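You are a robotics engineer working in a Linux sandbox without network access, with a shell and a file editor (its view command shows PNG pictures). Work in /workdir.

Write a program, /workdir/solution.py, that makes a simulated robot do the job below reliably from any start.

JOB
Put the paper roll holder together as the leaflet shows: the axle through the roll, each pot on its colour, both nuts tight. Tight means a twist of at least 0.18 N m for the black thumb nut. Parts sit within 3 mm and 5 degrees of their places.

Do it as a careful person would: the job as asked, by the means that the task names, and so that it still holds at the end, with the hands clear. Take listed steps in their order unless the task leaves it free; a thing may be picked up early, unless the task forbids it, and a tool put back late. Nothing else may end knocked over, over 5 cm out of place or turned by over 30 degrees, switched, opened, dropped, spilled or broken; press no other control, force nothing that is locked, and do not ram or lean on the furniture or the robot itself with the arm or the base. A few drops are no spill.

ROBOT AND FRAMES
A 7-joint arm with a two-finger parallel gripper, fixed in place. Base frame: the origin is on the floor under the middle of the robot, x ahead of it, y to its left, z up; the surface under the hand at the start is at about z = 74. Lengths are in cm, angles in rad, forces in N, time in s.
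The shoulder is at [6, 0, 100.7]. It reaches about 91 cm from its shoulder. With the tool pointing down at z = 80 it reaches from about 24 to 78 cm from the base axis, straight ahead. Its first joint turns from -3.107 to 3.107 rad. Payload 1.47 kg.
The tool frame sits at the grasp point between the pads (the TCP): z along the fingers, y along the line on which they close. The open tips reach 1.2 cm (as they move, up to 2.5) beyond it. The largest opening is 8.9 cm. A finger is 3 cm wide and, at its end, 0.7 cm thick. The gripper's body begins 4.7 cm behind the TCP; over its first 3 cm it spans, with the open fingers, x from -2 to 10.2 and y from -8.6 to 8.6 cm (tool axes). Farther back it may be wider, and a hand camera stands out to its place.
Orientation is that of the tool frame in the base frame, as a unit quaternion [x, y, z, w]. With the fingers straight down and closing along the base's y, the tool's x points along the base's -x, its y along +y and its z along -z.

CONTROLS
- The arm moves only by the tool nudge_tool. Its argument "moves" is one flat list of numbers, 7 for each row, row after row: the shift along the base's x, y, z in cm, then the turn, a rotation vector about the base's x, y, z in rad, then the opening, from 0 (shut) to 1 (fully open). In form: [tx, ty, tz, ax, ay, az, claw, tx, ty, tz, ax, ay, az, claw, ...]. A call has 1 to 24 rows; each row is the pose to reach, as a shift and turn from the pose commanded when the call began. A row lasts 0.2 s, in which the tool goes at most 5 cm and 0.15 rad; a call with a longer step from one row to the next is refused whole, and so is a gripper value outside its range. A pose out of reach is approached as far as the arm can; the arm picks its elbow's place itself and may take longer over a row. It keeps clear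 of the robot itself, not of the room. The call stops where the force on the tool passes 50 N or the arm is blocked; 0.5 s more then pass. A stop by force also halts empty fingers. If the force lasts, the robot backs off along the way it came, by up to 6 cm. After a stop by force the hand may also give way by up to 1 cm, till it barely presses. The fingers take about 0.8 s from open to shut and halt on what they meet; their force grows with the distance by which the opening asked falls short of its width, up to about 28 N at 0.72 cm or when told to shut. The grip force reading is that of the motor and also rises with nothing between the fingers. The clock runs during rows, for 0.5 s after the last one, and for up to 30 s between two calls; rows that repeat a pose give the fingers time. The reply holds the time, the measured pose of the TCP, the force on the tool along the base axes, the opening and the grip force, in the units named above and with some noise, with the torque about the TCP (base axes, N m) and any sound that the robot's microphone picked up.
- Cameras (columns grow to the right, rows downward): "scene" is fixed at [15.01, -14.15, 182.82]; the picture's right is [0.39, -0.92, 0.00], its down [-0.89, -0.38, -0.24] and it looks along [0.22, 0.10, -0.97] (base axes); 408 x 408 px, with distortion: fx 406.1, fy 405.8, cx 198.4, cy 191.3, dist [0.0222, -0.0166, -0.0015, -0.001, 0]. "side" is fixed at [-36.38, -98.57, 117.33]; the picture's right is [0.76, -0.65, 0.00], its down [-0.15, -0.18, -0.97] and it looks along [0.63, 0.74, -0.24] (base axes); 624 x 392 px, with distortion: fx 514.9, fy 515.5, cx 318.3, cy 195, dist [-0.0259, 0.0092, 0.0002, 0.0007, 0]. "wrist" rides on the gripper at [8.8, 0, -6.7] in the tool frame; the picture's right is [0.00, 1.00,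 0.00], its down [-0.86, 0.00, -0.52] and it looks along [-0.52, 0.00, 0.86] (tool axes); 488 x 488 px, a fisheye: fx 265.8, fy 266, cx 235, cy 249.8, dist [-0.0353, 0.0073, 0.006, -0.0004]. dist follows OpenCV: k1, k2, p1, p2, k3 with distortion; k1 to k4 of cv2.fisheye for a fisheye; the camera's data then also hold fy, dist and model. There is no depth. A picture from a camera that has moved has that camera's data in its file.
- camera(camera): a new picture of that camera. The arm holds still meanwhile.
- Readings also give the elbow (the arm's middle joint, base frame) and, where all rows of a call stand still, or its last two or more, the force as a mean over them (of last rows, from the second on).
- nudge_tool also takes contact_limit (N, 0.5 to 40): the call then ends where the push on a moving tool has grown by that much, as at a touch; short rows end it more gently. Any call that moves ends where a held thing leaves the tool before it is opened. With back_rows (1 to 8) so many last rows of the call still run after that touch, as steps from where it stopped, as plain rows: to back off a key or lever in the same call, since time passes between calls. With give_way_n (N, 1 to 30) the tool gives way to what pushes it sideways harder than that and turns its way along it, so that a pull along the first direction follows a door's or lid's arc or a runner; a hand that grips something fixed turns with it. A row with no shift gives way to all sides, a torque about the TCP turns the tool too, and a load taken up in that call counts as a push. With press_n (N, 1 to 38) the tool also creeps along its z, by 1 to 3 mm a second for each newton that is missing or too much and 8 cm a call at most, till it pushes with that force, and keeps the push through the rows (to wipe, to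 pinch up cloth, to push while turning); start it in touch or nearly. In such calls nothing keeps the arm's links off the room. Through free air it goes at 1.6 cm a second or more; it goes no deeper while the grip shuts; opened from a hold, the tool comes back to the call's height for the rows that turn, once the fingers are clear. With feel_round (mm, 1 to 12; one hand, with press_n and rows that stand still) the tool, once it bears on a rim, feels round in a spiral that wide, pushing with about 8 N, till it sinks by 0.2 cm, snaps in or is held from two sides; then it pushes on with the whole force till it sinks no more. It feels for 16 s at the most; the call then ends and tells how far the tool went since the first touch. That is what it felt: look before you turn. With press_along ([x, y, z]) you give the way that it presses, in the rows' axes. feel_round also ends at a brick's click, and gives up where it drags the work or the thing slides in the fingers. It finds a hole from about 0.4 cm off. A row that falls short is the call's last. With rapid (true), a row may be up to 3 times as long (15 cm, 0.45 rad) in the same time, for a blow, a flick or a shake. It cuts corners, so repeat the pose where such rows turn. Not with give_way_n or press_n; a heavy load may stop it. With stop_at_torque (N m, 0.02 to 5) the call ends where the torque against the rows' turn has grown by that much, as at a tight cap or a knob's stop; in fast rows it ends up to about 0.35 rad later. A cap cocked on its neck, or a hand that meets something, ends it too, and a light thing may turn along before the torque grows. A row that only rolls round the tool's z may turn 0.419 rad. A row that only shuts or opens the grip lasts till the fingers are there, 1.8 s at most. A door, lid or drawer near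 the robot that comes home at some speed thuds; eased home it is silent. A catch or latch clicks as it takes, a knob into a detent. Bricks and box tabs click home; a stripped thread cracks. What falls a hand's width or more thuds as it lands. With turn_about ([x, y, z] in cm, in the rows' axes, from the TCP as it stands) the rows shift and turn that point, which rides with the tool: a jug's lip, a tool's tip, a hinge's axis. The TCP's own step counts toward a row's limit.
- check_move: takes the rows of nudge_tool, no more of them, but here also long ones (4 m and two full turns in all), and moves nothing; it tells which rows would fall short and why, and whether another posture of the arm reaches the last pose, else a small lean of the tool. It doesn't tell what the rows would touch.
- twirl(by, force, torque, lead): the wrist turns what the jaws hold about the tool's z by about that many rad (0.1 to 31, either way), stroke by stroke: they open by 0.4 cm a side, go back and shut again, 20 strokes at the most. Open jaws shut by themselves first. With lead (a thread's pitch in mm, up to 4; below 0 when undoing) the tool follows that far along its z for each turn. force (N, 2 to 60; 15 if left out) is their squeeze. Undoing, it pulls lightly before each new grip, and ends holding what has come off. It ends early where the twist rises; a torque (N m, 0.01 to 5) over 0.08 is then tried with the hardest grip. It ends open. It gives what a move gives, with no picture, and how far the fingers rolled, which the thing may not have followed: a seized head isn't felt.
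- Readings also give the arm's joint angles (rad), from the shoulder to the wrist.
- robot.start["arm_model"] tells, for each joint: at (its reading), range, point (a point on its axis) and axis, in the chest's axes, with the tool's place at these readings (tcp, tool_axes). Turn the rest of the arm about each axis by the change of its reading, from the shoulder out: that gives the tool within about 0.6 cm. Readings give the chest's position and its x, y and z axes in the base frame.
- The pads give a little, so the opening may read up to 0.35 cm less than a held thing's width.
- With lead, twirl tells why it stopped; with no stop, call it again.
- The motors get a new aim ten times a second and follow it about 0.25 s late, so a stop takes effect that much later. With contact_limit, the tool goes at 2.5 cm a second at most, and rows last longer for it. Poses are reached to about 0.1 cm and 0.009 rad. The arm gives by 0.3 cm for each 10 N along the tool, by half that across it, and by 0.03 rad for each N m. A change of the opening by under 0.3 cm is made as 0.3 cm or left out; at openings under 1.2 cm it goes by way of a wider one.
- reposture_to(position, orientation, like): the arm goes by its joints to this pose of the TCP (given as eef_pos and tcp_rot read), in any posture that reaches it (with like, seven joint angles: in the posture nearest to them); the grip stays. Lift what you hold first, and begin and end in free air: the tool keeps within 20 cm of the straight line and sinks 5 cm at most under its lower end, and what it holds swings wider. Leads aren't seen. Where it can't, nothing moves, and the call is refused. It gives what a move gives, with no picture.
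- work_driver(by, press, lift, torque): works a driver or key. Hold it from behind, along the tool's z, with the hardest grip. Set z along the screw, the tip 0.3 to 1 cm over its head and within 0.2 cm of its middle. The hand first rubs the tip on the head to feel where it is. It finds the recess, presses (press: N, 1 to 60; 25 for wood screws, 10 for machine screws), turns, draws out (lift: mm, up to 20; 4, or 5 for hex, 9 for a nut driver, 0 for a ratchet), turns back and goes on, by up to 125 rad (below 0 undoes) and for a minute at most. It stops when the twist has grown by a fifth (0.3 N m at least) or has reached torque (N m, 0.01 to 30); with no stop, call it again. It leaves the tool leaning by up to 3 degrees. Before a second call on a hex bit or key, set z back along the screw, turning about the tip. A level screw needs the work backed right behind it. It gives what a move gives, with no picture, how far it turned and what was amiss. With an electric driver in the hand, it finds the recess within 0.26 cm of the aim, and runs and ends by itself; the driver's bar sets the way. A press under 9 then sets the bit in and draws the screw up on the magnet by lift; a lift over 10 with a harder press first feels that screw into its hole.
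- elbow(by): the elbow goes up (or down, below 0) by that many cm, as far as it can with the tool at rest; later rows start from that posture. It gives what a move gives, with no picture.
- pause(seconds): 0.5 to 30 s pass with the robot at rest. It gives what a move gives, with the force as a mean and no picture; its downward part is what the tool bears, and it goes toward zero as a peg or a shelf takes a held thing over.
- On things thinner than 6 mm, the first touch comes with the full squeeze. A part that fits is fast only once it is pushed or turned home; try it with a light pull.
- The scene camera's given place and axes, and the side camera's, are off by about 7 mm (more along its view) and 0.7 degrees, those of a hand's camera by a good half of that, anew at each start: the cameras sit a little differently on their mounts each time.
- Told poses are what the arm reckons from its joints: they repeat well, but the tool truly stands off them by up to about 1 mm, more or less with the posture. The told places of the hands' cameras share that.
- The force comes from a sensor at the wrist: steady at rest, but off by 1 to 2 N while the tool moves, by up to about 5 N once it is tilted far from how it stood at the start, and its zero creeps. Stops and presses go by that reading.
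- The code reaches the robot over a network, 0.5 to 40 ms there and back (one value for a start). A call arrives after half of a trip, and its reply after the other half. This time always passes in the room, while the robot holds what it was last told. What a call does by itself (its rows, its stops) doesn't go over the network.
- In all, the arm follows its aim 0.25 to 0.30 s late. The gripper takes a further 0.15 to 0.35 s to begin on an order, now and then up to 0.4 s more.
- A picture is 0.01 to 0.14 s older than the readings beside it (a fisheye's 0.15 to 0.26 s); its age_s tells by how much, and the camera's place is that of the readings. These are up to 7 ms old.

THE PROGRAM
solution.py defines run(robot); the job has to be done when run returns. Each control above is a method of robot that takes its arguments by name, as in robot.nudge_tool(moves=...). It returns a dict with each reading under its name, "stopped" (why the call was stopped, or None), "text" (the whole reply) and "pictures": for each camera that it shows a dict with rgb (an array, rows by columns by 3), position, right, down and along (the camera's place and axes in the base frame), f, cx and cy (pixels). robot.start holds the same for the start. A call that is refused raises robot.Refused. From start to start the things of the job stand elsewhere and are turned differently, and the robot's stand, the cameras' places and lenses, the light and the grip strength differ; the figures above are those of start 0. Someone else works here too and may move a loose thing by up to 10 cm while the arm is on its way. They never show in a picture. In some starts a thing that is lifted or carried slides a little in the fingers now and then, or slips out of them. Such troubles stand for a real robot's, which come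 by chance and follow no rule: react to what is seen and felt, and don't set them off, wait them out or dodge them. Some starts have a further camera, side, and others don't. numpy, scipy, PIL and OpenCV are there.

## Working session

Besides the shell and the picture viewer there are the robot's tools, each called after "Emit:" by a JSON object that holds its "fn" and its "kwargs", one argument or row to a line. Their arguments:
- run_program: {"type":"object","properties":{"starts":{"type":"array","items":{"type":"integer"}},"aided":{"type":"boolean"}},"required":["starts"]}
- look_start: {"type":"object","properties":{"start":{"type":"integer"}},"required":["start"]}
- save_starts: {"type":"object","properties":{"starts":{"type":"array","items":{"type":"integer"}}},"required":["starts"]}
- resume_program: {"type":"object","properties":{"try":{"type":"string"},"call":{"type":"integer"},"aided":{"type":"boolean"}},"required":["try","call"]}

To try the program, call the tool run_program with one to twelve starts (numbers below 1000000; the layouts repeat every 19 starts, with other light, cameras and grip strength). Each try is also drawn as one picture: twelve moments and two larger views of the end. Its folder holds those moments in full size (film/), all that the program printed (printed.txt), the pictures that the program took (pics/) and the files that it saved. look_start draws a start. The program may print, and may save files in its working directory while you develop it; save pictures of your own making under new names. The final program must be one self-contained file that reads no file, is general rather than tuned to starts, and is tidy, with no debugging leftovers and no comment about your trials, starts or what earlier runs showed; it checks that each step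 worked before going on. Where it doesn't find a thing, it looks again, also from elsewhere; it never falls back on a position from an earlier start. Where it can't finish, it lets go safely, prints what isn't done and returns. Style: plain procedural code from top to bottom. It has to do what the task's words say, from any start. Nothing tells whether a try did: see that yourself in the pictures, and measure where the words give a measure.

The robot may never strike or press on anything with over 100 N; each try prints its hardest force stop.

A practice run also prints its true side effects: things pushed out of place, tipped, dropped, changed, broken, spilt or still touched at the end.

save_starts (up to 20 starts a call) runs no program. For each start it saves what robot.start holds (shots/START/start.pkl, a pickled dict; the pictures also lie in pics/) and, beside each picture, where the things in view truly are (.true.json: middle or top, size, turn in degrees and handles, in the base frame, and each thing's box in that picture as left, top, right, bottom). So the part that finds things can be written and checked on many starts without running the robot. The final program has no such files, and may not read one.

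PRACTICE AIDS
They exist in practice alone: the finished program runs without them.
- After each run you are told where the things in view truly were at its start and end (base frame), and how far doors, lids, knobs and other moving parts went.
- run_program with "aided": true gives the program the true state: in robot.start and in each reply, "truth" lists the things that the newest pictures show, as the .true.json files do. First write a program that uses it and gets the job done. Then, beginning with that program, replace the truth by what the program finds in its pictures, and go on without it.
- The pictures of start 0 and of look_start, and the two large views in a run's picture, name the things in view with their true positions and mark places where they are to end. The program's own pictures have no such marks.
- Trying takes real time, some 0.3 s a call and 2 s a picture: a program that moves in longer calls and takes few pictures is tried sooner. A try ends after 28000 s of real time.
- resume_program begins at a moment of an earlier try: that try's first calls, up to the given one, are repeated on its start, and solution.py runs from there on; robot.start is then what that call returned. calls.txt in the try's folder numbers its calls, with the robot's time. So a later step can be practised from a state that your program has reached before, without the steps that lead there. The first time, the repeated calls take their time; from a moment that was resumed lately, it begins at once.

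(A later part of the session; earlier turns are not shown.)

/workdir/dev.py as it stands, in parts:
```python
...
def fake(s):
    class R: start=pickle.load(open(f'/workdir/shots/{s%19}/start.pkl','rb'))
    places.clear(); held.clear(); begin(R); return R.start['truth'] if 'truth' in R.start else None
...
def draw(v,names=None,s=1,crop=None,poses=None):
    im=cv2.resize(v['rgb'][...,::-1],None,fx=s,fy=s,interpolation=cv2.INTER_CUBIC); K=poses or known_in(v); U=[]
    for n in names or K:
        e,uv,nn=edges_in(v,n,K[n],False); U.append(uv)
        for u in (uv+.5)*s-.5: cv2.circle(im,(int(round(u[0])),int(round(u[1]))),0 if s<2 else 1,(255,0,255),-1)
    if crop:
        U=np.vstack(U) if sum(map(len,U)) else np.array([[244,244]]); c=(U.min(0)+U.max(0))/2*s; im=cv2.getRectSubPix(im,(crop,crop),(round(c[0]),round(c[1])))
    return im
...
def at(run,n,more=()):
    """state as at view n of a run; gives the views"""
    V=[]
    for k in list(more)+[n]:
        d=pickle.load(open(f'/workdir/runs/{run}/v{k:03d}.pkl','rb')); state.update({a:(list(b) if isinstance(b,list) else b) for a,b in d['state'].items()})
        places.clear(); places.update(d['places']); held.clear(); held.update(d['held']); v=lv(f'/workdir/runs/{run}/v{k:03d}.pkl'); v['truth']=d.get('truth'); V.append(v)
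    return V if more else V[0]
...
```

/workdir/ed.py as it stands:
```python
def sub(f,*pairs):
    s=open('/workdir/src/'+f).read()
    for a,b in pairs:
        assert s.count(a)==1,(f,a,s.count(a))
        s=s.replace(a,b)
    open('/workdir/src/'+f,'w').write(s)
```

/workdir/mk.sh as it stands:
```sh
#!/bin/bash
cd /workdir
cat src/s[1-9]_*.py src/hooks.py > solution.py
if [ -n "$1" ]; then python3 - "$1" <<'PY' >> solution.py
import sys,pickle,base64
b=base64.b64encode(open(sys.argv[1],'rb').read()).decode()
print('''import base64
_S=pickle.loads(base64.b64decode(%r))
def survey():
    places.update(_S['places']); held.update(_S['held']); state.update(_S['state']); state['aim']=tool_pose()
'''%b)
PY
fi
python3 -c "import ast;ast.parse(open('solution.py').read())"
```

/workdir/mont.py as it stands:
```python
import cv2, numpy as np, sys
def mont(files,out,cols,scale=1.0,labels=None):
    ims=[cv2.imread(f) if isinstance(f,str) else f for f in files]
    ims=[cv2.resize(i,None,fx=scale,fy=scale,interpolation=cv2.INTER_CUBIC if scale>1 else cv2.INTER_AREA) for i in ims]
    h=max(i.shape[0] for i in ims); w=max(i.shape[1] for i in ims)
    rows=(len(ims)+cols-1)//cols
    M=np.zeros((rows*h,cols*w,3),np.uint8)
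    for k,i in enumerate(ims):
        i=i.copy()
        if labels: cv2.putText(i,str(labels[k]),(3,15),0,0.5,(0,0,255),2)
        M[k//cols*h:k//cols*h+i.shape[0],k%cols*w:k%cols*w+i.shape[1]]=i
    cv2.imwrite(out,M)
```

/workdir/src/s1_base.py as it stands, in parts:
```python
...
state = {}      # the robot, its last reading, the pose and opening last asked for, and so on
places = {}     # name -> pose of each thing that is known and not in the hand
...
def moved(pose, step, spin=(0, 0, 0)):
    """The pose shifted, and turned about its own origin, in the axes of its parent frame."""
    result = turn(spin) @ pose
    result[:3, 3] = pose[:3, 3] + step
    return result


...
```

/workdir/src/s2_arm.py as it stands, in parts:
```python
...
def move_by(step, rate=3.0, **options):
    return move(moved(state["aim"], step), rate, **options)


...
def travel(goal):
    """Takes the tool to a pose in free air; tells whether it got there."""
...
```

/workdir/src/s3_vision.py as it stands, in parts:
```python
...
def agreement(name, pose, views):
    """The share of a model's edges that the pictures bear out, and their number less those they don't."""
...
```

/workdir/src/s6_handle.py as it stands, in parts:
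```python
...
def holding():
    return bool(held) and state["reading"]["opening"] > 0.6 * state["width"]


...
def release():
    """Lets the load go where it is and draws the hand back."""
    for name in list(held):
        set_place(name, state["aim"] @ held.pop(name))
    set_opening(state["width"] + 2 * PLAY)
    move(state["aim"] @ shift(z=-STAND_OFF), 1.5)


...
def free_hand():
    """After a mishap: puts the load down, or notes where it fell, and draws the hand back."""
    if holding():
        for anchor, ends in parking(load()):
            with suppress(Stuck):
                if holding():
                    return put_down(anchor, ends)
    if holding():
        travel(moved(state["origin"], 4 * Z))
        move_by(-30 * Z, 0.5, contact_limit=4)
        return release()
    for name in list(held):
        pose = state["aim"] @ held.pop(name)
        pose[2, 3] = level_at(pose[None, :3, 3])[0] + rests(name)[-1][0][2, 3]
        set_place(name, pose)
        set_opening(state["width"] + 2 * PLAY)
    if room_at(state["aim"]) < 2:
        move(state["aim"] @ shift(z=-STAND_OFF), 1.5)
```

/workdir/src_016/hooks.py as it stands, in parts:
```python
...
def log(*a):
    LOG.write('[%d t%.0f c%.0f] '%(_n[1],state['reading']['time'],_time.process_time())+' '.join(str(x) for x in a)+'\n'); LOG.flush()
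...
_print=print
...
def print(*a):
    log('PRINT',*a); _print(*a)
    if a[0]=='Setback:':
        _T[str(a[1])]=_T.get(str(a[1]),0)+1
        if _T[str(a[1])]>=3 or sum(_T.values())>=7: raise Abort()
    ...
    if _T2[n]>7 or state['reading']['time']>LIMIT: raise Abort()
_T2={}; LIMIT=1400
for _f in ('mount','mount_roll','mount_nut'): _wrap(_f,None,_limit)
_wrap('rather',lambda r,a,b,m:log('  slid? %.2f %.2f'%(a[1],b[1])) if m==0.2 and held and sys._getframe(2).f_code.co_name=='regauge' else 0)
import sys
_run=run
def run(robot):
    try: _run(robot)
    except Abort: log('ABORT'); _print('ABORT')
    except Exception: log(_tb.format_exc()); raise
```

```bash
cd /workdir; python3 - <<'E'
from ed import sub
sub('s6_handle.py',('''    if holding():
        travel(moved(state["origin"], 4 * Z))
        move_by(-30 * Z, 0.5, contact_limit=4)
        return release()
''','''    with suppress(Stuck):
        if holding():
            travel(moved(state["origin"], 4 * Z))
            move_by(-30 * Z, 0.5, contact_limit=4)
            return release()
'''))
sub('hooks.py',("LIMIT=1400","LIMIT=2300"),('''import sys
_run=run''','''import sys
_work=work
def work(names,step):
    try: _work(names,step)
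    except Abort:
        log('ABORT step',names); _print('ABORT step',names); _T.clear(); _T2[0]=_T2.get(0,0)+1
        if _T2[0]>1 or state['reading']['time']>LIMIT: raise
        free_hand(); state['mounted']+=[n for n in names if n not in state['mounted'] and n in places]
_run=run'''))
E
ls runs | tail -12; for d in runs/016*; do tail -1 $d/log.txt | cut -c1-100; grep -v '^   \. ' $d/log.txt | tail -1 | cut -c1-60; done; ./mk.sh; df -h /workdir | tail -1
```

```text
013_start37
015_start22
015_start28
015_start29
016_start38
016_start39
016_start40
016_start41
016_start43
016_start46
016_start47
016_start50
[633 t948 c253] ABORT
[633 t948 c253] ABORT
[633 t948 c194] ABORT
[633 t948 c194] ABORT
[748 t1324 c352] ABORT
[748 t1324 c352] ABORT
[444 t702 c176] ABORT
[444 t702 c176] ABORT
[487 t744 c177] ABORT
[487 t744 c177] ABORT
[610 t954 c259] ABORT
[610 t954 c259] ABORT
[650 t1041 c204] ABORT
[650 t1041 c204] ABORT
[252 t438 c153] ABORT
[252 t438 c153] ABORT
/dev/vda        252G  3.9G   78G   5% /
```

Emit:
{"fn": "run_program", "kwargs": {
  "starts": [2,6,10,14,17,18,7,66],
  "aided": true
}}

```text
start 2: the program ran to its end; ended at 1228 s after 657 calls; force stops 0; side effects: none; picture: runs/017_start2/film.png
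truly, at the start (base frame, cm): roll holder base middle [32.2, 45.5, 76.1], turned 53.0 degrees; slotted holder cheek middle [47.4, 22.5, 78.9], turned -46.0 degrees; slotted holder cheek middle [55.3, 30.2, 78.9], turned -46.0 degrees; green crayon pot middle [45.3, 36.9, 76.5], turned 45.0 degrees; red crayon pot middle [58.8, 11.7, 78.6], turned 62.0 degrees; blue crayon pot middle [64.2, 30.3, 78.6], turned 169.0 degrees; yellow crayon pot middle [68.3, 22.1, 78.6], turned -34.0 degrees; drawing paper roll middle [8.0, 74.3, 78.0], turned 46.0 degrees; wooden roll axle middle [13.9, 68.6, 77.6], turned 46.0 degrees; paper guide bar middle [19.0, 63.8, 77.1], turned 46.0 degrees; black thumb nut middle [47.9, 15.4, 76.4], turned -73.0 degrees; black thumb nut middle [53.4, 2.4, 76.4], turned -78.0 degrees; holder parts board middle [56.2, 20.6, 74.9], turned -46.0 degrees
truly, at the end (base frame, cm): roll holder base middle [32.4, 45.0, 76.1], turned 54.0 degrees; slotted holder cheek middle [53.8, 19.9, 76.6], turned -47.0 degrees; slotted holder cheek middle [25.6, 35.4, 79.1], turned 54.0 degrees; green crayon pot middle [28.4, 52.3, 78.1], turned 10.0 degrees; red crayon pot middle [20.2, 41.0, 78.1], turned 113.0 degrees; blue crayon pot middle [32.4, 58.1, 78.1], turned -138.0 degrees; yellow crayon pot middle [24.3, 46.7, 78.1], turned 17.0 degrees; drawing paper roll middle [32.4, 45.1, 79.9], turned -125.0 degrees; wooden roll axle middle [32.8, 45.6, 79.9], turned -125.0 degrees; paper guide bar middle [19.0, 63.8, 77.1], turned 46.0 degrees; black thumb nut middle [47.9, 15.4, 76.4], turned -73.0 degrees; black thumb nut middle [53.5, 2.4, 76.4], turned -78.0 degrees; paper roll holder leaflet middle [55.2, 65.1, 87.3], turned -46.0 degrees; paper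 roll board middle [13.2, 69.3, 75.6], turned -44.0 degrees; holder parts board middle [56.2, 20.6, 74.9], turned -46.0 degrees
Setback: the second cheek does not go into its seat
Setback: there is no room to take hold of the second cheek
Setback: there is no room to take hold of the second cheek
Setback: there is no room to take hold of the second cheek
ABORT step ['first cheek', 'second cheek']
Setback: there is no way to push the axle in
ABORT step ['roll']
ABORT

start 6: the program ran to its end; ended at 1221 s after 729 calls; force stops 0; side effects: none; picture: runs/017_start6/film.png
truly, at the start (base frame, cm): roll holder base middle [43.3, -2.6, 76.1], turned 82.0 degrees; slotted holder cheek middle [40.3, -30.1, 78.9], turned -94.0 degrees; slotted holder cheek middle [51.3, -31.0, 78.9], turned -94.0 degrees; green crayon pot middle [31.9, -30.1, 78.6], turned 134.0 degrees; red crayon pot middle [30.5, -43.0, 78.6], turned 165.0 degrees; blue crayon pot middle [66.4, -36.2, 76.5], turned -86.0 degrees; yellow crayon pot middle [65.6, -55.0, 76.5], turned -126.0 degrees; drawing paper roll middle [47.9, 39.0, 78.0], turned -4.0 degrees; wooden roll axle middle [47.3, 30.8, 77.6], turned -4.0 degrees; paper guide bar middle [46.8, 23.9, 77.1], turned -4.0 degrees; black thumb nut middle [50.4, -36.4, 76.4], turned -21.0 degrees; black thumb nut middle [31.1, -48.9, 76.4], turned 75.0 degrees; holder parts board middle [44.7, -38.0, 74.9], turned -94.0 degrees
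truly, at the end (base frame, cm): roll holder base middle [42.9, -2.8, 76.1], turned 82.0 degrees; slotted holder cheek middle [41.2, -14.6, 79.1], turned 82.0 degrees; slotted holder cheek middle [44.5, 9.1, 79.1], turned -98.0 degrees; green crayon pot middle [35.9, 1.8, 78.1], turned -143.0 degrees; red crayon pot middle [34.0, -12.1, 78.1], turned 179.0 degrees; blue crayon pot middle [36.9, 8.7, 78.1], turned -50.0 degrees; yellow crayon pot middle [34.9, -5.2, 78.1], turned 132.0 degrees; drawing paper roll middle [42.9, -2.8, 81.0], turned 82.0 degrees; wooden roll axle middle [42.9, -2.7, 81.2], turned 82.0 degrees; paper guide bar middle [51.6, -4.1, 76.9], turned 82.0 degrees; black thumb nut middle [53.4, 8.5, 78.0], turned 157.0 degrees; black thumb nut middle [49.8, -16.5, 78.0], turned -117.0 degrees; paper roll holder leaflet middle [75.0, -1.2, 87.3], turned -88.0 degrees; paper roll board middle [47.4, 31.8, 75.6], turned -94.0 degrees
The paper roll holder is put together.

start 10: the program ran to its end; ended at 1348 s after 815 calls; force stops 0; side effects: none; picture: runs/017_start10/film.png
truly, at the start (base frame, cm): roll holder base middle [29.7, 42.1, 76.1], turned 46.0 degrees; slotted holder cheek middle [41.4, 22.1, 78.9], turned -44.0 degrees; slotted holder cheek middle [49.0, 30.1, 78.9], turned -44.0 degrees; green crayon pot middle [35.8, 16.2, 78.6], turned 16.0 degrees; red crayon pot middle [53.4, 24.9, 78.6], turned 133.0 degrees; blue crayon pot middle [56.8, 33.8, 78.6], turned 103.0 degrees; yellow crayon pot middle [69.6, 22.8, 78.6], turned 15.0 degrees; drawing paper roll middle [-2.7, 77.1, 78.0], turned 36.0 degrees; wooden roll axle middle [2.1, 70.4, 77.6], turned 36.0 degrees; paper guide bar middle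 [6.2, 64.8, 77.1], turned 36.0 degrees; black thumb nut middle [40.4, 27.1, 76.4], turned -135.0 degrees; black thumb nut middle [50.1, 16.4, 76.4], turned 102.0 degrees
truly, at the end (base frame, cm): roll holder base middle [29.6, 41.9, 76.1], turned 46.0 degrees; slotted holder cheek middle [38.1, 50.4, 79.1], turned -134.0 degrees; slotted holder cheek middle [21.2, 33.3, 79.1], turned 45.0 degrees; green crayon pot middle [26.7, 49.8, 78.1], turned 64.0 degrees; red crayon pot middle [16.9, 39.8, 78.1], turned -148.0 degrees; blue crayon pot middle [31.6, 54.7, 78.1], turned 124.0 degrees; yellow crayon pot middle [21.8, 44.8, 78.1], turned 78.0 degrees; drawing paper roll middle [-2.5, 77.2, 78.0], turned 36.0 degrees; wooden roll axle middle [2.2, 70.6, 77.6], turned 36.0 degrees; paper guide bar middle [35.9, 35.8, 76.9], turned 45.0 degrees; black thumb nut middle [40.4, 27.1, 76.4], turned -135.0 degrees; black thumb nut middle [27.1, 26.7, 78.0], turned -82.0 degrees; paper roll board middle [1.5, 71.2, 75.6], turned -54.0 degrees
Setback: the axle did not get to its place
Setback: the axle did not get to its place
Setback: the axle did not get to its place
ABORT step ['roll']
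Setback: the second nut has moved
Setback: the second nut has moved
Setback: the second nut has moved
ABORT step ['first nut', 'second nut']
ABORT

start 14: the program ran to its end; ended at 1221 s after 692 calls; force stops 0; side effects: none; picture: runs/017_start14/film.png
truly, at the start (base frame, cm): roll holder base middle [43.8, -0.7, 76.1], turned -91.0 degrees; slotted holder cheek middle [40.2, -31.0, 78.9], turned -92.0 degrees; slotted holder cheek middle [51.1, -31.4, 78.9], turned -92.0 degrees; green crayon pot middle [45.0, -42.1, 78.6], turned 160.0 degrees; red crayon pot middle [40.6, -50.6, 78.6], turned -53.0 degrees; blue crayon pot middle [56.0, -40.4, 78.6], turned -173.0 degrees; yellow crayon pot middle [58.3, -49.1, 78.6], turned -24.0 degrees; drawing paper roll middle [48.1, 38.5, 78.0], turned -7.0 degrees; wooden roll axle middle [47.1, 30.4, 77.6], turned -7.0 degrees; paper guide bar middle [46.2, 23.5, 77.1], turned -7.0 degrees; black thumb nut middle [41.7, -24.6, 75.4], turned -2.0 degrees; black thumb nut middle [33.5, -32.6, 76.4], turned -150.0 degrees; paper roll holder leaflet middle [75.0, 1.9, 87.3], turned -90.0 degrees; paper roll board middle [47.2, 31.4, 75.6], turned -97.0 degrees
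truly, at the end (base frame, cm): roll holder base middle [43.2, -1.1, 76.1], turned -91.0 degrees; slotted holder cheek middle [43.3, 10.9, 79.1], turned -91.0 degrees; slotted holder cheek middle [43.0, -13.1, 79.1], turned 89.0 degrees; green crayon pot middle [50.8, -4.7, 78.1], turned 159.0 degrees; red crayon pot middle [50.9, 9.3, 78.1], turned 14.0 degrees; blue crayon pot middle [50.7, -11.7, 78.1], turned -144.0 degrees; yellow crayon pot middle [50.9, 2.3, 78.1], turned 61.0 degrees; drawing paper roll middle [43.2, -1.1, 81.0], turned -91.0 degrees; wooden roll axle middle [43.2, -1.2, 81.2], turned -91.0 degrees; paper guide bar middle [34.4, -0.9, 76.9], turned -91.0 degrees; black thumb nut middle [34.6, 11.6, 78.0], turned 150.0 degrees; black thumb nut middle [34.2, -13.6, 78.0], turned 13.0 degrees; holder parts board middle [44.9, -38.6, 74.9], turned -92.0 degrees; paper roll holder leaflet middle [75.0, 1.9, 87.3], turned -90.0 degrees
Setback: the second nut does not catch the thread
The paper roll holder is put together.

start 17: the program ran to its end; ended at 1255 s after 730 calls; force stops 0; side effects: none; picture: runs/017_start17/film.png
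truly, at the start (base frame, cm): roll holder base middle [37.8, 47.3, 76.1], turned -46.0 degrees; slotted holder cheek middle [49.0, 21.4, 78.9], turned -41.0 degrees; slotted holder cheek middle [56.3, 29.7, 78.9], turned -41.0 degrees; green crayon pot middle [55.6, 19.8, 78.6], turned 177.0 degrees; red crayon pot middle [68.0, 1.8, 76.5], turned 50.0 degrees; blue crayon pot middle [61.0, 36.2, 78.6], turned 16.0 degrees; yellow crayon pot middle [69.7, 29.7, 78.6], turned 73.0 degrees; drawing paper roll middle [6.4, 72.1, 78.0], turned 51.0 degrees; wooden roll axle middle [12.7, 66.9, 77.6], turned 51.0 degrees; paper guide bar middle [18.1, 62.5, 77.1], turned 51.0 degrees; black thumb nut middle [47.1, 14.1, 76.4], turned 59.0 degrees; black thumb nut middle [56.9, -1.0, 75.4], turned -13.0 degrees
truly, at the end (base frame, cm): roll holder base middle [37.6, 47.1, 76.1], turned -46.0 degrees; slotted holder cheek middle [45.9, 38.4, 79.1], turned 134.0 degrees; slotted holder cheek middle [29.3, 55.8, 79.1], turned -46.0 degrees; green crayon pot middle [45.6, 49.9, 78.1], turned -117.0 degrees; red crayon pot middle [35.8, 60.0, 78.1], turned 109.0 degrees; blue crayon pot middle [50.5, 44.8, 78.1], turned 3.0 degrees; yellow crayon pot middle [40.7, 54.9, 78.1], turned 149.0 degrees; drawing paper roll middle [37.7, 47.1, 81.0], turned 134.0 degrees; wooden roll axle middle [37.7, 47.1, 81.2], turned 134.0 degrees; paper guide bar middle [31.3, 41.0, 76.9], turned 134.0 degrees; black thumb nut middle [22.6, 50.1, 78.0], turned -86.0 degrees; black thumb nut middle [40.0, 31.9, 78.0], turned 19.0 degrees; paper roll board middle [12.0, 67.5, 75.6], turned -39.0 degrees; holder parts board middle [57.9, 20.2, 74.9], turned -41.0 degrees
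Setback: the first nut does not catch the thread
The paper roll holder is put together.

start 18: the program ran to its end; ended at 1274 s after 729 calls; force stops 0; side effects: none; picture: runs/017_start18/film.png
truly, at the start (base frame, cm): roll holder base middle [30.2, 40.8, 76.1], turned 45.0 degrees; slotted holder cheek middle [43.9, 19.2, 78.9], turned -37.0 degrees; slotted holder cheek middle [50.5, 28.0, 78.9], turned -37.0 degrees; green crayon pot middle [52.1, 19.5, 78.6], turned -65.0 degrees; red crayon pot middle [65.9, 4.1, 76.5], turned 55.0 degrees; blue crayon pot middle [54.6, 36.0, 78.6], turned 152.0 degrees; yellow crayon pot middle [74.3, 15.9, 76.5], turned -131.0 degrees; drawing paper roll middle [5.4, 67.0, 78.0], turned 41.0 degrees; wooden roll axle middle [10.7, 60.8, 77.6], turned 41.0 degrees; paper guide bar middle [15.3, 55.5, 77.1], turned 41.0 degrees; black thumb nut middle [40.4, 11.1, 76.4], turned 48.0 degrees; black thumb nut middle [45.4, 9.3, 76.4], turned 135.0 degrees; holder parts board middle [52.9, 18.7, 74.9], turned -37.0 degrees; paper roll holder leaflet middle [52.8, 60.3, 87.3], turned -45.0 degrees
truly, at the end (base frame, cm): roll holder base middle [30.2, 40.1, 76.1], turned 45.0 degrees; slotted holder cheek middle [38.7, 48.5, 79.1], turned -135.0 degrees; slotted holder cheek middle [21.7, 31.6, 79.1], turned 45.0 degrees; green crayon pot middle [27.3, 48.0, 78.1], turned -29.0 degrees; red crayon pot middle [17.4, 38.0, 78.1], turned 66.0 degrees; blue crayon pot middle [32.3, 53.0, 78.1], turned -153.0 degrees; yellow crayon pot middle [22.3, 43.0, 78.1], turned 97.0 degrees; drawing paper roll middle [30.1, 40.1, 81.0], turned 45.0 degrees; wooden roll axle middle [30.2, 40.1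, 81.2], turned 45.0 degrees; paper guide bar middle [36.4, 33.9, 76.9], turned 45.0 degrees; black thumb nut middle [27.5, 25.0, 78.0], turned -139.0 degrees; black thumb nut middle [45.3, 42.8, 78.0], turned -62.0 degrees; holder parts board middle [52.9, 18.7, 74.9], turned -37.0 degrees; paper roll holder leaflet middle [52.8, 60.3, 87.3], turned -45.0 degrees; paper roll board middle [10.1, 61.6, 75.6], turned -49.0 degrees
The paper roll holder is put together.

start 7: the program ran to its end; ended at 726 s after 401 calls; force stops 0; side effects: none; picture: runs/017_start7/film.png
truly, at the start (base frame, cm): roll holder base middle [46.4, 13.8, 76.1], turned -86.0 degrees; slotted holder cheek middle [39.2, -15.6, 78.9], turned -90.0 degrees; slotted holder cheek middle [50.2, -15.6, 78.9], turned -90.0 degrees; green crayon pot middle [31.1, -24.2, 78.6], turned -5.0 degrees; red crayon pot middle [47.5, -43.1, 76.5], turned 5.0 degrees; blue crayon pot middle [66.8, -33.7, 76.5], turned 92.0 degrees; yellow crayon pot middle [66.3, -17.4, 76.5], turned -84.0 degrees; drawing paper roll middle [48.0, 54.4, 78.0], turned -3.0 degrees; wooden roll axle middle [47.6, 46.2, 77.6], turned -3.0 degrees; paper guide bar middle [47.2, 39.3, 77.1], turned -3.0 degrees; black thumb nut middle [38.5, -35.1, 76.4], turned -112.0 degrees; black thumb nut middle [49.7, -27.6, 76.4], turned -91.0 degrees; holder parts board middle [44.1, -23.1, 74.9], turned -90.0 degrees
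truly, at the end (base frame, cm): roll holder base middle [46.4, 13.9, 76.1], turned -86.0 degrees; slotted holder cheek middle [39.2, -15.6, 78.9], turned -90.0 degrees; slotted holder cheek middle [50.2, -15.6, 78.9], turned -90.0 degrees; green crayon pot middle [31.1, -24.2, 78.6], turned -5.0 degrees; red crayon pot middle [47.5, -43.1, 76.5], turned 5.0 degrees; blue crayon pot middle [66.8, -33.7, 76.5], turned 92.0 degrees; yellow crayon pot middle [67.8, -17.4, 76.5], turned -84.0 degrees; drawing paper roll middle [48.0, 54.4, 78.0], turned -3.0 degrees; wooden roll axle middle [47.6, 46.3, 77.6], turned -2.0 degrees; paper guide bar middle [47.5, 39.1, 78.5], turned -3.0 degrees; black thumb nut middle [38.5, -35.1, 76.4], turned -112.0 degrees; black thumb nut middle [49.7, -27.6, 76.4], turned -91.0 degrees
Setback: the base is not to be seen
Stopped: the base is not to be seen
Not done: red pot, yellow pot, green pot, blue pot, first cheek, second cheek, axle, roll, bar, first nut, second nut

start 66: the program ran to its end; ended at 1198 s after 608 calls; force stops 0; side effects: none; picture: runs/017_start66/film.png
truly, at the start (base frame, cm): roll holder base middle [41.4, 13.5, 76.1], turned -90.0 degrees; slotted holder cheek middle [35.5, -10.7, 78.9], turned -91.0 degrees; slotted holder cheek middle [46.5, -10.9, 78.9], turned -91.0 degrees; green crayon pot middle [26.0, -11.5, 78.6], turned -49.0 degrees; red crayon pot middle [38.4, -22.8, 78.6], turned 137.0 degrees; blue crayon pot middle [49.4, -17.4, 78.6], turned 4.0 degrees; yellow crayon pot middle [51.8, -26.0, 78.6], turned 150.0 degrees; drawing paper roll middle [41.3, 53.3, 78.0], turned -5.0 degrees; wooden roll axle middle [40.5, 45.1, 77.6], turned -5.0 degrees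; paper guide bar middle [39.9, 38.1, 77.1], turned -5.0 degrees; black thumb nut middle [32.3, -17.4, 76.4], turned -91.0 degrees; black thumb nut middle [34.1, -6.0, 76.4], turned -101.0 degrees; paper roll board middle [40.6, 46.1, 75.6], turned -95.0 degrees; paper roll holder leaflet middle [69.7, 12.0, 87.3], turned -87.0 degrees
truly, at the end (base frame, cm): roll holder base middle [41.0, 13.4, 76.1], turned -91.0 degrees; slotted holder cheek middle [40.9, 1.4, 79.1], turned 90.0 degrees; slotted holder cheek middle [41.2, 25.4, 79.1], turned -90.0 degrees; green crayon pot middle [48.6, 9.8, 78.1], turned 36.0 degrees; red crayon pot middle [48.8, 23.8, 78.1], turned -154.0 degrees; blue crayon pot middle [48.5, 2.9, 78.1], turned 25.0 degrees; yellow crayon pot middle [48.7, 16.8, 78.1], turned -137.0 degrees; drawing paper roll middle [41.0, 13.4, 81.0], turned 90.0 degrees; wooden roll axle middle [41.0, 13.4, 81.2], turned 90.0 degrees; paper guide bar middle [32.2, 13.5, 76.9], turned 89.0 degrees; black thumb nut middle [32.3, 26.0, 78.0], turned 117.0 degrees; black thumb nut middle [34.1, -5.9, 76.4], turned -101.0 degrees; paper roll holder leaflet middle [69.7, 12.0, 87.3], turned -87.0 degrees; paper roll board middle [40.6, 46.1, 75.6], turned -95.0 degrees
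Setback: there is no room to take hold of the second nut
Setback: there is no room to take hold of the second nut
Setback: the second nut has moved
Setback: there is no room to take hold of the second nut
ABORT step ['first nut', 'second nut']
Setback: there is no room to take hold of the second nut
Setback: there is no room to take hold of the second nut
Setback: there is no room to take hold of the second nut
ABORT step ['first nut', 'second nut']
ABORT
```

```bash
cd /workdir; grep -v '^   \. ' runs/017_start7/log.txt | cut -c1-170 | head -70
```

```text
[55 t101 c173] survey base [46.48 13.87 76.35] yaw-86.4 tilt0.1
[55 t101 c173] survey leaflet [77.71 12.75 73.69] yaw-3.4 tilt0.0
[55 t101 c173] survey bar [47.28 39.35 77.07] yaw177.0 tilt0.0
[55 t101 c173] survey roll [48.04 54.55 78.07] yaw-3.0 tilt0.0
[55 t101 c173] survey roll board [47.69 47.35 75.85] yaw177.0 tilt0.0
[55 t101 c173] survey axle [47.51 46.52 77.65] yaw177.1 tilt0.0
[55 t101 c173] survey parts board [ 44.23 -23.14  75.85] yaw-0.1 tilt0.0
[55 t101 c173] survey red pot [ 47.66 -43.16  76.56] yaw96.2 tilt90.0
[55 t101 c173] survey yellow pot [ 66.4  -17.41  76.56] yaw-174.5 tilt90.0
[55 t101 c173] survey green pot [ 31.2  -24.23  78.67] yaw-171.9 tilt0.0
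[55 t101 c173] survey blue pot [ 66.91 -33.73  76.56] yaw-178.1 tilt90.0
[55 t101 c173] survey first cheek [ 50.22 -15.66  78.98] yaw-90.4 tilt0.0
[55 t101 c173] survey second cheek [ 39.23 -15.64  78.97] yaw-90.5 tilt0.0
[55 t101 c173] survey first nut [ 49.82 -27.65  76.51] yaw4.7 tilt0.0
[55 t101 c173] survey second nut [17.25 16.3  75.43] yaw-162.3 tilt90.0
[55 t101 c173] ==== STEP yellow pot
[78 t165 c178] measure yellow pot True 0.93 [ 66.38 -17.44  76.66] yaw-173.9 tilt90.7 ERR[ 0.08 -0.04  0.16] y-84.0 t91
[78 t165 c178] rearrange yellow pot
[78 t165 c178] pick yellow pot 5.0 [-0.8 -0.   0.3] [ 67.17 -17.35  76.95] hd6 lean1
[91 t182 c179]  regauge yellow pot [-0.91  0.1   0.37] ERR[ 0.09 -0.02  0.16] y-83.0 t91
[97 t191 c180]  regauge yellow pot [-0.92  0.09  0.38] ERR[ 0.1  -0.05  0.12] y-56.0 t90
[97 t191 c180]  recheck base False [46.48 13.87 76.35] yaw-86.4 tilt0.1 ERR[ 0.08 -0.03  0.25] y-86.0 t0
[104 t199 c183] measure base False 0.14 [46.48 13.87 76.35] yaw-86.4 tilt0.1
[169 t311 c222] PRINT Setback: the base is not to be seen
[169 t311 c222] free_hand
[173 t324 c222]  regauge yellow pot [-0.94  0.04  0.3 ] ERR[ 0.08 -0.04  0.17] y-57.0 t88
[173 t324 c223]  recheck base False [46.48 13.87 76.35] yaw-86.4 tilt0.1 ERR[ 0.08 -0.03  0.25] y-86.0 t0
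[180 t334 c226] measure base False 0.25 [46.48 13.87 76.35] yaw-86.4 tilt0.1
[249 t458 c268]   slid? 0.78 0.99
[249 t458 c268]  regauge yellow pot [-1.06  0.03  0.32] ERR[ 0.08 -0.04  0.13] y-57.0 t86
[249 t458 c268]  recheck base False [46.48 13.87 76.35] yaw-86.4 tilt0.1 ERR[ 0.08 -0.03  0.25] y-86.0 t0
[256 t470 c271] measure base False 0.25 [46.48 13.87 76.35] yaw-86.4 tilt0.1
[326 t597 c309] release
[335 t610 c313] measure base False 0.28 [46.48 13.87 76.35] yaw-86.4 tilt0.1
[399 t718 c354] PRINT Stopped: the base is not to be seen
[399 t718 c354] free_hand
[400 t726 c354] PRINT Not done: red pot, yellow pot, green pot, blue pot, first cheek, second cheek, axle, roll, bar, first nut, second nut
```

```bash
cd /workdir; grep -v '^   \. ' runs/017_start2/log.txt | cut -c1-170 | sed -n '/STEP first cheek/,$p' | head -120
```

```text
[273 t544 c305] ==== STEP first cheek
[281 t558 c325] measure first cheek True 0.80 [55.36 30.23 78.99] yaw-45.6 tilt0.0 ERR[0.06 0.03 0.09] y-46.0 t0
[281 t558 c326] pick first cheek 1.6 [-0. -0.  1.] [55.36 30.23 79.99] hd44 lean0
[293 t592 c327]  regauge first cheek [-0.04  0.12  0.92] ERR[ 0.05 -0.07  0.2 ] y-46.0 t0
[299 t598 c327]  regauge first cheek [-0.1   0.05  0.91] ERR[0.16 0.07 0.17] y53.0 t0
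[299 t598 c327]  recheck base True [32.47 45.45 76.37] yaw53.7 tilt0.1 ERR[0.07 0.05 0.27] y54.0 t0
[300 t599 c328] brought first cheek [25.25 35.8  80.06] hd144 lean0
[302 t602 c328] lower short 1.31
[303 t620 c328] sink True
[303 t620 c328] release
[305 t623 c328] ==== STEP first cheek
[313 t634 c329]  recheck base True [32.53 45.1  76.37] yaw54.4 tilt0.1 ERR[0.13 0.1  0.27] y54.0 t0
[313 t634 c346] measure first cheek True 0.79 [25.52 35.39 79.15] yaw54.8 tilt0.2 ERR[0.02 0.09 0.05] y55.0 t0
[313 t634 c346] DONE first cheek
[313 t634 c346] ==== STEP second cheek
[321 t664 c373] measure second cheek True 0.77 [53.94 19.99 76.68] yaw-45.3 tilt90.0 ERR[0.14 0.09 0.08] y-47.0 t90
[321 t664 c373] rearrange second cheek
[321 t664 c386] PRINT Setback: there is no room to take hold of the second cheek
[321 t664 c386] free_hand
[329 t705 c388] measure base True 0.93 [32.54 45.1  76.37] yaw54.5 tilt0.1 ERR[0.14 0.1  0.27] y54.0 t0
[329 t705 c388] ==== STEP second cheek
[340 t722 c410] measure second cheek True 0.72 [53.93 19.98 76.68] yaw5.6 tilt90.0 ERR[0.13 0.08 0.08] y-47.0 t90
[340 t722 c411] rearrange second cheek
[340 t722 c428] PRINT Setback: there is no room to take hold of the second cheek
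[340 t722 c428] free_hand
[349 t764 c430] measure base True 0.95 [32.55 45.1  76.38] yaw54.6 tilt0.1 ERR[0.15 0.1  0.28] y54.0 t0
[349 t764 c430] ==== STEP second cheek
[360 t779 c451] measure second cheek True 0.78 [53.93 19.97 76.68] yaw-7.1 tilt90.0 ERR[0.13 0.07 0.08] y-47.0 t90
[360 t779 c451] rearrange second cheek
[360 t779 c463] PRINT Setback: there is no room to take hold of the second cheek
[360 t779 c463] ABORT step ['first cheek', 'second cheek']
[360 t779 c463] free_hand
[360 t779 c463] ==== STEP roll
[368 t817 c466] measure roll True 0.88 [ 8.08 74.32 78.08] yaw46.1 tilt0.0 ERR[0.08 0.02 0.08] y46.0 t0
[375 t829 c467]  recheck roll True [ 8.05 74.37 78.08] yaw46.4 tilt0.0 ERR[0.05 0.07 0.08] y46.0 t0
[375 t829 c479] measure axle True 0.51 [14.   68.72 77.68] yaw46.4 tilt0.0 ERR[0.1  0.12 0.08] y46.0 t0
[375 t829 c479] feed_axle
[375 t829 c479] pick axle 1.6 [ 2.25 -0.    2.9 ] [11.66 66.26 79.07] hd46 lean30
[388 t854 c480]  regauge axle [2.18 0.09 2.96] ERR[ 0.09  0.03 -0.03] y46.0 t0
[393 t860 c481]  regauge axle [2.29 0.13 2.98] ERR[0.19 0.07 0.07] y46.0 t1
[393 t860 c481]  recheck roll True [ 8.04 74.35 78.08] yaw46.4 tilt0.0 ERR[0.04 0.05 0.08] y46.0 t0
[394 t861 c481] brought axle [-1.54 64.47 79.52] hd46 lean30
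[398 t866 c482]  recheck roll True [ 8.11 74.32 78.08] yaw46.2 tilt0.0 ERR[0.11 0.02 0.08] y46.0 t0
[399 t871 c482] release
[401 t874 c482] push_axle
[409 t889 c482] ==== STEP roll
[416 t896 c484] measure roll True 0.96 [ 8.17 74.44 78.22] yaw46.5 tilt0.0 ERR[0.07 0.04 0.22] y46.0 t0
[426 t911 c486]  recheck roll True [ 8.17 74.44 78.22] yaw46.4 tilt0.0 ERR[0.07 0.04 0.22] y46.0 t0
[426 t911 c491] axle_in (array([-0.16,  0.04, -0.23]), 'ERR[-0.07 -0.05  0.18] y46.0 t2')
[426 t911 c491] pick roll 5.6 [-1.45 -0.    0.99] [ 7.03 73.24 78.8 ] hd-134 lean15
[439 t932 c492]  regauge roll [-1.44  0.    1.05] ERR[-0.    0.09  0.18] y46.0 t0
[445 t940 c493]  regauge roll [-1.39  0.13  1.03] ERR[ 0.05 -0.03  0.18] y-125.0 t0
[445 t940 c493]  recheck base True [32.52 45.03 76.38] yaw54.4 tilt0.1 ERR[0.12 0.03 0.28] y54.0 t0
[446 t941 c493] brought roll [33.34 46.41 81.7 ] hd54 lean15
[448 t942 c494] axle_in (array([ 0.11,  0.02, -0.21]), 'ERR[ 0.1  -0.01  0.15] y-126.0 t0')
[451 t950 c494] lower short -0.15
[451 t950 c494] sink True
[454 t952 c494] release
[456 t955 c494] ==== STEP roll
[463 t963 c495]  recheck base True [32.52 45.09 76.38] yaw54.4 tilt0.1 ERR[0.12 0.09 0.28] y54.0 t0
[463 t963 c495]  recheck axle False [32.56 45.12 80.57] yaw54.4 tilt0.1 ERR[0.06 0.02 0.67] y-126.0 t6
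[463 t963 c498] measure roll True 0.97 [32.53 45.06 80.19] yaw54.2 tilt5.1 ERR[0.13 0.06 0.29] y-126.0 t5
[471 t973 c499]  recheck roll True [32.51 45.03 80.19] yaw54.2 tilt5.1 ERR[0.11 0.03 0.29] y-126.0 t5
[471 t973 c504] axle_in (array([ 0.05, -0.03, -0.21]), 'ERR[ 0.05 -0.06  0.07] y-126.0 t6')
[471 t973 c504] pick roll 5.6 [-1.5  0.   0.6] [33.42 46.29 80.65] hd54 lean5
[484 t994 c505]  regauge roll [-1.51  0.14  0.67] ERR[ 0.1  -0.02  0.22] y-126.0 t5
[489 t998 c506]  regauge roll [-1.49  0.11  0.69] ERR[ 0.07 -0.01  0.2 ] y-126.0 t1
[489 t998 c506]  recheck base True [32.53 45.06 76.38] yaw54.4 tilt0.1 ERR[0.13 0.06 0.28] y54.0 t0
[490 t1000 c506] brought roll [33.29 46.33 81.77] hd54 lean0
[492 t1001 c507] axle_in (array([ 0.12, -0.03, -0.22]), 'ERR[ 0.16 -0.04  0.18] y-126.0 t3')
[495 t1008 c507] lower short -0.13
[495 t1008 c507] sink True
[498 t1011 c507] release
[500 t1014 c507] ==== STEP roll
[507 t1021 c508]  recheck base True [32.51 45.1  76.38] yaw54.4 tilt0.2 ERR[0.11 0.1  0.28] y54.0 t0
[507 t1021 c508]  recheck axle False [32.61 45.13 80.56] yaw54.4 tilt0.1 ERR[ 0.11 -0.07  0.66] y-126.0 t7
[507 t1021 c513] measure roll True 0.97 [32.53 45.13 80.19] yaw54.3 tilt5.0 ERR[0.13 0.03 0.29] y-126.0 t5
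[515 t1033 c514]  recheck roll True [32.51 45.09 80.19] yaw54.3 tilt5.0 ERR[ 0.11 -0.01  0.29] y-126.0 t5
[515 t1033 c518] axle_in (array([-0.11,  0.  , -0.19]), 'ERR[-0.07 -0.21  0.1 ] y-126.0 t7')
[515 t1033 c518] pick roll 5.6 [-1.5  0.   0.6] [33.42 46.35 80.65] hd54 lean5
[528 t1053 c522]   slid? 0.32 1.00
[528 t1053 c522]  regauge roll [-1.52  0.12  2.88] ERR[0.11 0.02 0.26] y-126.0 t21
[533 t1061 c522]  regauge roll [-1.47  0.13  2.86] ERR[ 0.1  -0.04  0.2 ] y-125.0 t21
[533 t1061 c522]  recheck base True [32.54 45.05 76.38] yaw54.5 tilt0.2 ERR[0.14 0.05 0.28] y54.0 t0
[534 t1062 c523] brought roll [33.25 46.29 83.95] hd55 lean1
[536 t1063 c523] axle_in (array([ 0.58, -0.03, -0.21]), 'ERR[ 0.13 -0.05  0.28] y-125.0 t24')
[539 t1071 c523] lower short -0.10
[539 t1071 c523] sink True
[542 t1074 c523] release
[544 t1077 c523] ==== STEP roll
[550 t1083 c524]  recheck base True [32.53 45.1  76.38] yaw54.5 tilt0.2 ERR[0.13 0.1  0.28] y54.0 t0
[550 t1083 c526] measure roll True 0.97 [32.41 45.04 80.17] yaw55.0 tilt5.3 ERR[0.11 0.04 0.27] y-125.0 t23
[558 t1093 c527]  recheck roll True [32.38 45.02 80.17] yaw55.0 tilt5.2 ERR[0.08 0.02 0.27] y-125.0 t23
[558 t1093 c532] axle_in (array([ 0.48, -0.04, -0.22]), 'ERR[-0.03 -0.13  0.01] y-125.0 t27')
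[558 t1093 c532] pick roll 5.6 [-1.5  0.   0.6] [33.27 46.28 80.63] hd55 lean5
[571 t1113 c533]  regauge roll [-1.52  0.09  0.64] ERR[ 0.07 -0.02  0.18] y-125.0 t23
[576 t1117 c534]  regauge roll [-1.53  0.1   0.66] ERR[ 0.05 -0.02  0.21] y-125.0 t22
[576 t1117 c534]  recheck base True [32.51 45.06 76.38] yaw54.5 tilt0.1 ERR[0.11 0.06 0.28] y54.0 t0
[577 t1119 c534] brought roll [33.31 46.36 81.73] hd54 lean0
[579 t1120 c535] axle_in (array([ 0.65, -0.04, -0.2 ]), 'ERR[ 0.06 -0.01  0.21] y-125.0 t30')
[582 t1127 c535] lower short -0.16
[582 t1127 c535] sink True
[585 t1130 c535] release
[587 t1133 c535] ==== STEP roll
[594 t1140 c536]  recheck base True [32.53 45.1  76.38] yaw54.4 tilt0.2 ERR[0.13 0.1  0.28] y54.0 t0
[594 t1140 c540] measure roll True 0.97 [32.53 45.05 80.2 ] yaw54.7 tilt5.3 ERR[0.13 0.05 0.3 ] y-125.0 t23
[602 t1153 c541]  recheck roll True [32.48 45.   80.2 ] yaw54.7 tilt5.2 ERR[ 0.08 -0.    0.3 ] y-125.0 t23
[602 t1153 c544] axle_in (array([-1.45, -0.02, -0.21]), 'ERR[-1.15 -1.81  0.22] y-126.0 t34')
[602 t1153 c544] push_axle
[602 t1153 c544] PRINT Setback: there is no way to push the axle in
[602 t1153 c544] free_hand
[610 t1164 c545]  recheck roll True [32.4  45.12 80.2 ] yaw54.7 tilt5.2 ERR[0.   0.12 0.3 ] y-125.0 t23
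[610 t1164 c545]  recheck axle False [31.65 43.79 80.12] yaw54.7 tilt5.2 ERR[-1.15 -1.81  0.22] y-126.0 t34
[610 t1164 c546] measure base True 0.97 [32.51 45.11 76.38] yaw54.5 tilt0.2 ERR[0.11 0.11 0.28] y54.0 t0
[610 t1164 c546] ==== STEP roll
[617 t1176 c547]  recheck base True [32.54 45.1  76.38] yaw54.5 tilt0.2 ERR[0.14 0.1  0.28] y54.0 t0
[617 t1176 c547]  recheck axle False [31.65 43.79 80.12] yaw54.7 tilt5.2 ERR[-1.15 -1.81  0.22] y-126.0 t34
[617 t1176 c551] measure roll True 0.80 [32.5  45.06 80.18] yaw54.7 tilt5.1 ERR[0.1  0.06 0.28] y-125.0 t23
[625 t1188 c552]  recheck roll True [32.47 45.   80.18] yaw54.6 tilt5.1 ERR[0.07 0.   0.28] y-125.0 t23
[625 t1188 c557] axle_in (array([-0.11, -0.02, -0.21]), 'ERR[-0.39 -0.71  0.08] y-126.0 t34')
```

```bash
cd /workdir; grep -n 'STEP second cheek' runs/017_start2/log.txt | head -1; awk '/STEP second cheek/{f=1} /STEP first cheek/{if(f) exit} f' runs/017_start2/log.txt | cut -c1-230 | grep -v 'reposture\|view v' | head -90
```

```text
249:[216 t423 c278] ==== STEP second cheek
[216 t423 c278] ==== STEP second cheek
[223 t439 c299] measure second cheek True 0.74 [47.5  22.48 78.98] yaw-45.8 tilt0.0 ERR[ 0.1  -0.02  0.08] y-46.0 t0
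[223 t439 c300] pick second cheek 1.6 [-0. -0.  1.] [47.5  22.48 79.98] hd44 lean0
   . 224 nudge_tool  t462 [48.43 24.12 89.24] F[-0.5 -0.1 -0.4] M[ 0.02 -0.07  0.  ] w2.60 j-0.52 
   . 226 nudge_tool  t464 [47.54 22.46 86.01] F[-0.4 -0.1 -0.4] M[ 0.03 -0.05  0.  ] w2.60 j-0.28 
   . 229 nudge_tool  t466 [47.52 22.47 84.05] F[-0.5  0.1 -0.2] M[ 0.   -0.07  0.  ] w2.60 j-0.28 
   . 230 nudge_tool {'contact_limit': 6} t468 [47.5  22.44 80.02] F[-0.5  0.  -0.3] M[-0.01 -0.07  0.  ] w2.60 j-0.28 
   . 231 nudge_tool  t470 [47.54 22.52 80.  ] F[-0.7  0.4 -0.3] M[ 0.03 -0.09  0.02] w1.61 j-0.28 
   . 232 nudge_tool  t471 [47.48 22.45 82.03] F[-0.5  0.  -0.9] M[ 0.   -0.07  0.  ] w1.61 j-0.28 
   . 233 nudge_tool  t472 [47.51 22.48 83.94] F[-0.5  0.  -0.8] M[ 0.01 -0.06  0.01] w1.61 j-0.28 
[235 t473 c301]  regauge second cheek [-0.06  0.09  0.95] ERR[ 0.05 -0.05  0.17] y-46.0 t0
   . 236 nudge_tool  t474 [47.47 22.43 86.31] F[-0.8 -0.2 -0.4] M[ 0.03 -0.11  0.01] w1.61 j-0.28 
   . 239 nudge_tool  t478 [25.01 35.89 84.16] F[-0.3  0.1 -0.7] M[-0.02 -0.04  0.  ] w1.61 j-1.42 
[241 t479 c302]  regauge second cheek [-0.04  0.09  1.2 ] ERR[0.07 0.1  0.61] y53.0 t0
[241 t479 c302]  recheck base True [32.38 45.56 76.37] yaw53.1 tilt0.1 ERR[0.18 0.06 0.27] y53.0 t0
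   . 242 nudge_tool  t480 [25.06 35.89 84.36] F[-0.5 -0.1 -0.8] M[ 0.02 -0.07  0.  ] w1.61 j-1.40 
[242 t480 c302] brought second cheek [25.07 35.92 80.34] hd143 lean0
   . 243 nudge_tool {'contact_limit': 5} t481 [25.05 35.93 82.33] F[-0.6  0.1 -0.5] M[-0.01 -0.08  0.01] w1.61 j-1.40 
   . 244 nudge_tool {'contact_limit': 5} t483 [25.05 35.93 82.16] F[-0.7 -0.5  0.3] M[-0.01 -0.05  0.01] w1.61 j-1.40 stopped in row 3: the force on the tool changed by as much as was asked; the commanded pose now lies on the row'
[244 t483 c302] lower short 1.82
   . 245 nudge_tool {'press_n': 12, 'feel_round': 3, 'press_along': [0, 0, -1]} t486 [25.02 35.93 80.88] F[-0.7  0.   0.3] M[-0.01 -0.06  0.02] w1.61 j-1.40 stopped in row 3: it sank and bears again, or is held from two sides; the
   . 246 nudge_tool  t488 [25.05 35.94 84.36] F[-0.6 -0.1 -0.9] M[ 0.02 -0.09  0.  ] w1.61 j-1.41 
[246 t488 c302] sink False
   . 247 nudge_tool  t488 [25.06 35.95 84.34] F[-0.6 -0.1 -1. ] M[ 0.02 -0.09  0.  ] w1.61 j-1.41 
[249 t490 c302]  regauge second cheek [-0.06  0.05  1.2 ] ERR[0.03 0.06 0.54] y53.0 t0
[249 t490 c302]  recheck base True [32.37 45.53 76.37] yaw53.1 tilt0.1 ERR[0.17 0.03 0.27] y53.0 t0
   . 250 nudge_tool  t491 [25.13 35.98 84.3 ] F[-0.6 -0.1 -0.8] M[ 0.02 -0.09  0.  ] w1.61 j-1.41 
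[250 t491 c302] brought second cheek [25.08 35.92 80.35] hd143 lean0
   . 251 nudge_tool {'contact_limit': 5} t492 [25.08 35.91 82.34] F[-0.5 -0.2 -0.5] M[ 0.03 -0.07 -0.01] w1.61 j-1.40 
   . 252 nudge_tool {'contact_limit': 5} t493 [25.13 35.95 82.18] F[-0.7 -0.3 -0.3] M[ 0.02 -0.05  0.02] w1.61 j-1.40 stopped in row 3: the force on the tool changed by as much as was asked; the commanded pose now lies on the row'
[252 t493 c302] lower short 1.83
   . 253 nudge_tool {'press_n': 12, 'feel_round': 3, 'press_along': [0, 0, -1]} t498 [25.11 36.03 80.88] F[-0.7 -0.7  0.6] M[-0.01 -0.04  0.03] w1.61 j-1.40 stopped in row 3: it sank and bears again, or is held from two sides; the
   . 254 nudge_tool  t500 [25.12 36.05 84.37] F[-0.5 -0.1 -0.9] M[ 0.01 -0.07  0.  ] w1.61 j-1.41 
[254 t500 c302] sink False
   . 255 nudge_tool  t500 [25.05 35.88 84.35] F[-0.5 -0.1 -0.9] M[ 0.01 -0.08  0.  ] w1.61 j-1.41 
[257 t502 c303]  regauge second cheek [-0.03  0.1   1.26] ERR[0.04 0.14 0.47] y53.0 t0
[257 t502 c303]  recheck base True [32.37 45.55 76.37] yaw53.1 tilt0.1 ERR[0.17 0.05 0.27] y53.0 t0
   . 258 nudge_tool  t503 [25.05 35.88 84.33] F[-0.4  0.  -0.8] M[ 0.   -0.07  0.  ] w1.61 j-1.41 
[258 t503 c303] brought second cheek [25.07 35.88 80.41] hd143 lean0
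   . 259 nudge_tool {'contact_limit': 5} t504 [25.03 35.84 82.38] F[-0.5 -0.2 -0.8] M[ 0.03 -0.08  0.  ] w1.61 j-1.40 
   . 260 nudge_tool {'contact_limit': 5} t507 [25.06 35.93 80.87] F[-0.5  0.   0.2] M[ 0.   -0.06  0.02] w1.61 j-1.40 stopped in row 10: the force on the tool changed by as much as was asked; the commanded pose now lies on the row
[260 t507 c303] lower short 0.46
   . 261 nudge_tool {'press_n': 12, 'feel_round': 3, 'press_along': [0, 0, -1]} t524 [25.32 35.99 80.84] F[-3.3  2.8  4.9] M[ 0.12 -0.13 -0.3 ] w1.61 j-1.45  || 1.0]]
   . 262 nudge_tool  t526 [25.37 35.69 84.02] F[-0.6  0.  -0.8] M[ 0.   -0.09  0.  ] w1.61 j-1.47 
[262 t526 c303] sink False
[262 t526 c303] PRINT Setback: the second cheek does not go into its seat
[262 t526 c303] free_hand
   . 263 nudge_tool  t528 [25.3  35.7  86.19] F[-0.4 -0.1 -1.4] M[ 0.   -0.04  0.01] w1.61 j-1.48 
   . 265 nudge_tool  t534 [55.   16.52 86.68] F[-0.5  0.  -0.5] M[ 0.01 -0.08  0.  ] w2.60 j0.02 
   . 266 nudge_tool  t535 [55.06 16.54 92.7 ] F[-0.4 -0.1 -0.5] M[ 0.01 -0.06  0.  ] w2.60 j0.02 
[273 t544 c305] measure base True 0.94 [32.45 45.43 76.37] yaw53.6 tilt0.1 ERR[0.05 0.03 0.27] y54.0 t0
```

```bash
cd /workdir; grep -B1 'recheck base False\|measure base False' runs/017_start7/log.txt | cut -c1-150 | head -20; grep 'view v' runs/017_start7/log.txt | head -30 | tr '\n' ' '
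```

```text
[97 t191 c180]  regauge yellow pot [-0.92  0.09  0.38] ERR[ 0.1  -0.05  0.12] y-56.0 t90
[97 t191 c180]  recheck base False [46.48 13.87 76.35] yaw-86.4 tilt0.1 ERR[ 0.08 -0.03  0.25] y-86.0 t0
--
   . 104 view v022
[104 t199 c183] measure base False 0.14 [46.48 13.87 76.35] yaw-86.4 tilt0.1
--
[173 t324 c222]  regauge yellow pot [-0.94  0.04  0.3 ] ERR[ 0.08 -0.04  0.17] y-57.0 t88
[173 t324 c223]  recheck base False [46.48 13.87 76.35] yaw-86.4 tilt0.1 ERR[ 0.08 -0.03  0.25] y-86.0 t0
--
   . 180 view v044
[180 t334 c226] measure base False 0.25 [46.48 13.87 76.35] yaw-86.4 tilt0.1
--
[249 t458 c268]  regauge yellow pot [-1.06  0.03  0.32] ERR[ 0.08 -0.04  0.13] y-57.0 t86
[249 t458 c268]  recheck base False [46.48 13.87 76.35] yaw-86.4 tilt0.1 ERR[ 0.08 -0.03  0.25] y-86.0 t0
--
   . 256 view v066
[256 t470 c271] measure base False 0.25 [46.48 13.87 76.35] yaw-86.4 tilt0.1
--
   . 335 view v087
[335 t610 c313] measure base False 0.28 [46.48 13.87 76.35] yaw-86.4 tilt0.1
   . 4 view v000    . 7 view v001    . 10 view v002    . 13 view v003    . 16 view v004    . 19 view v005    . 23 view v006    . 26 view v007    . 29 view v008    . 32 view v009    . 36 view v010    . 49 view v011    . 52 view v012    . 55 view v013    . 60 view v014    . 66 view v015    . 72 view v016    . 78 view v017    . 84 view v018    . 91 view v019    . 97 view v020    . 101 view v021    . 104 view v022    . 107 view v023    . 111 view v024    . 114 view v025    . 118 view v026    . 121 view v027    . 125 view v028    . 130 view v029 
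```

```bash
cd /workdir; cat > t21.py <<'E'
from dev import *
fake(7)
ims=[]
for n in (9,20,21,22):
    v=at('017_start7',n); ims.append(draw(v,['base'],s=2)); print(n,agreement('base',places['base'],[v]),v['grain'])
cv2.imwrite('v/a.png',np.vstack([np.hstack(ims[:2]),np.hstack(ims[2:])])[::1])
im=cv2.imread('v/a.png'); cv2.imwrite('v/a.png',cv2.resize(im,None,fx=.7,fy=.7,interpolation=cv2.INTER_AREA))
E
OMP_NUM_THREADS=1 python3 t21.py
```

```text
9 (np.float64(0.1662413303807301), np.float64(-118.8948825704741)) 0.13845131
20 (np.float64(0.15855325952305788), np.float64(-126.77933210746983)) 0.1051269
21 (np.float64(0.24233214133545647), np.float64(-90.75085423640553)) 0.13573268
22 (np.float64(0.5119458566332288), np.float64(15.982031011373024)) 0.14657608
```

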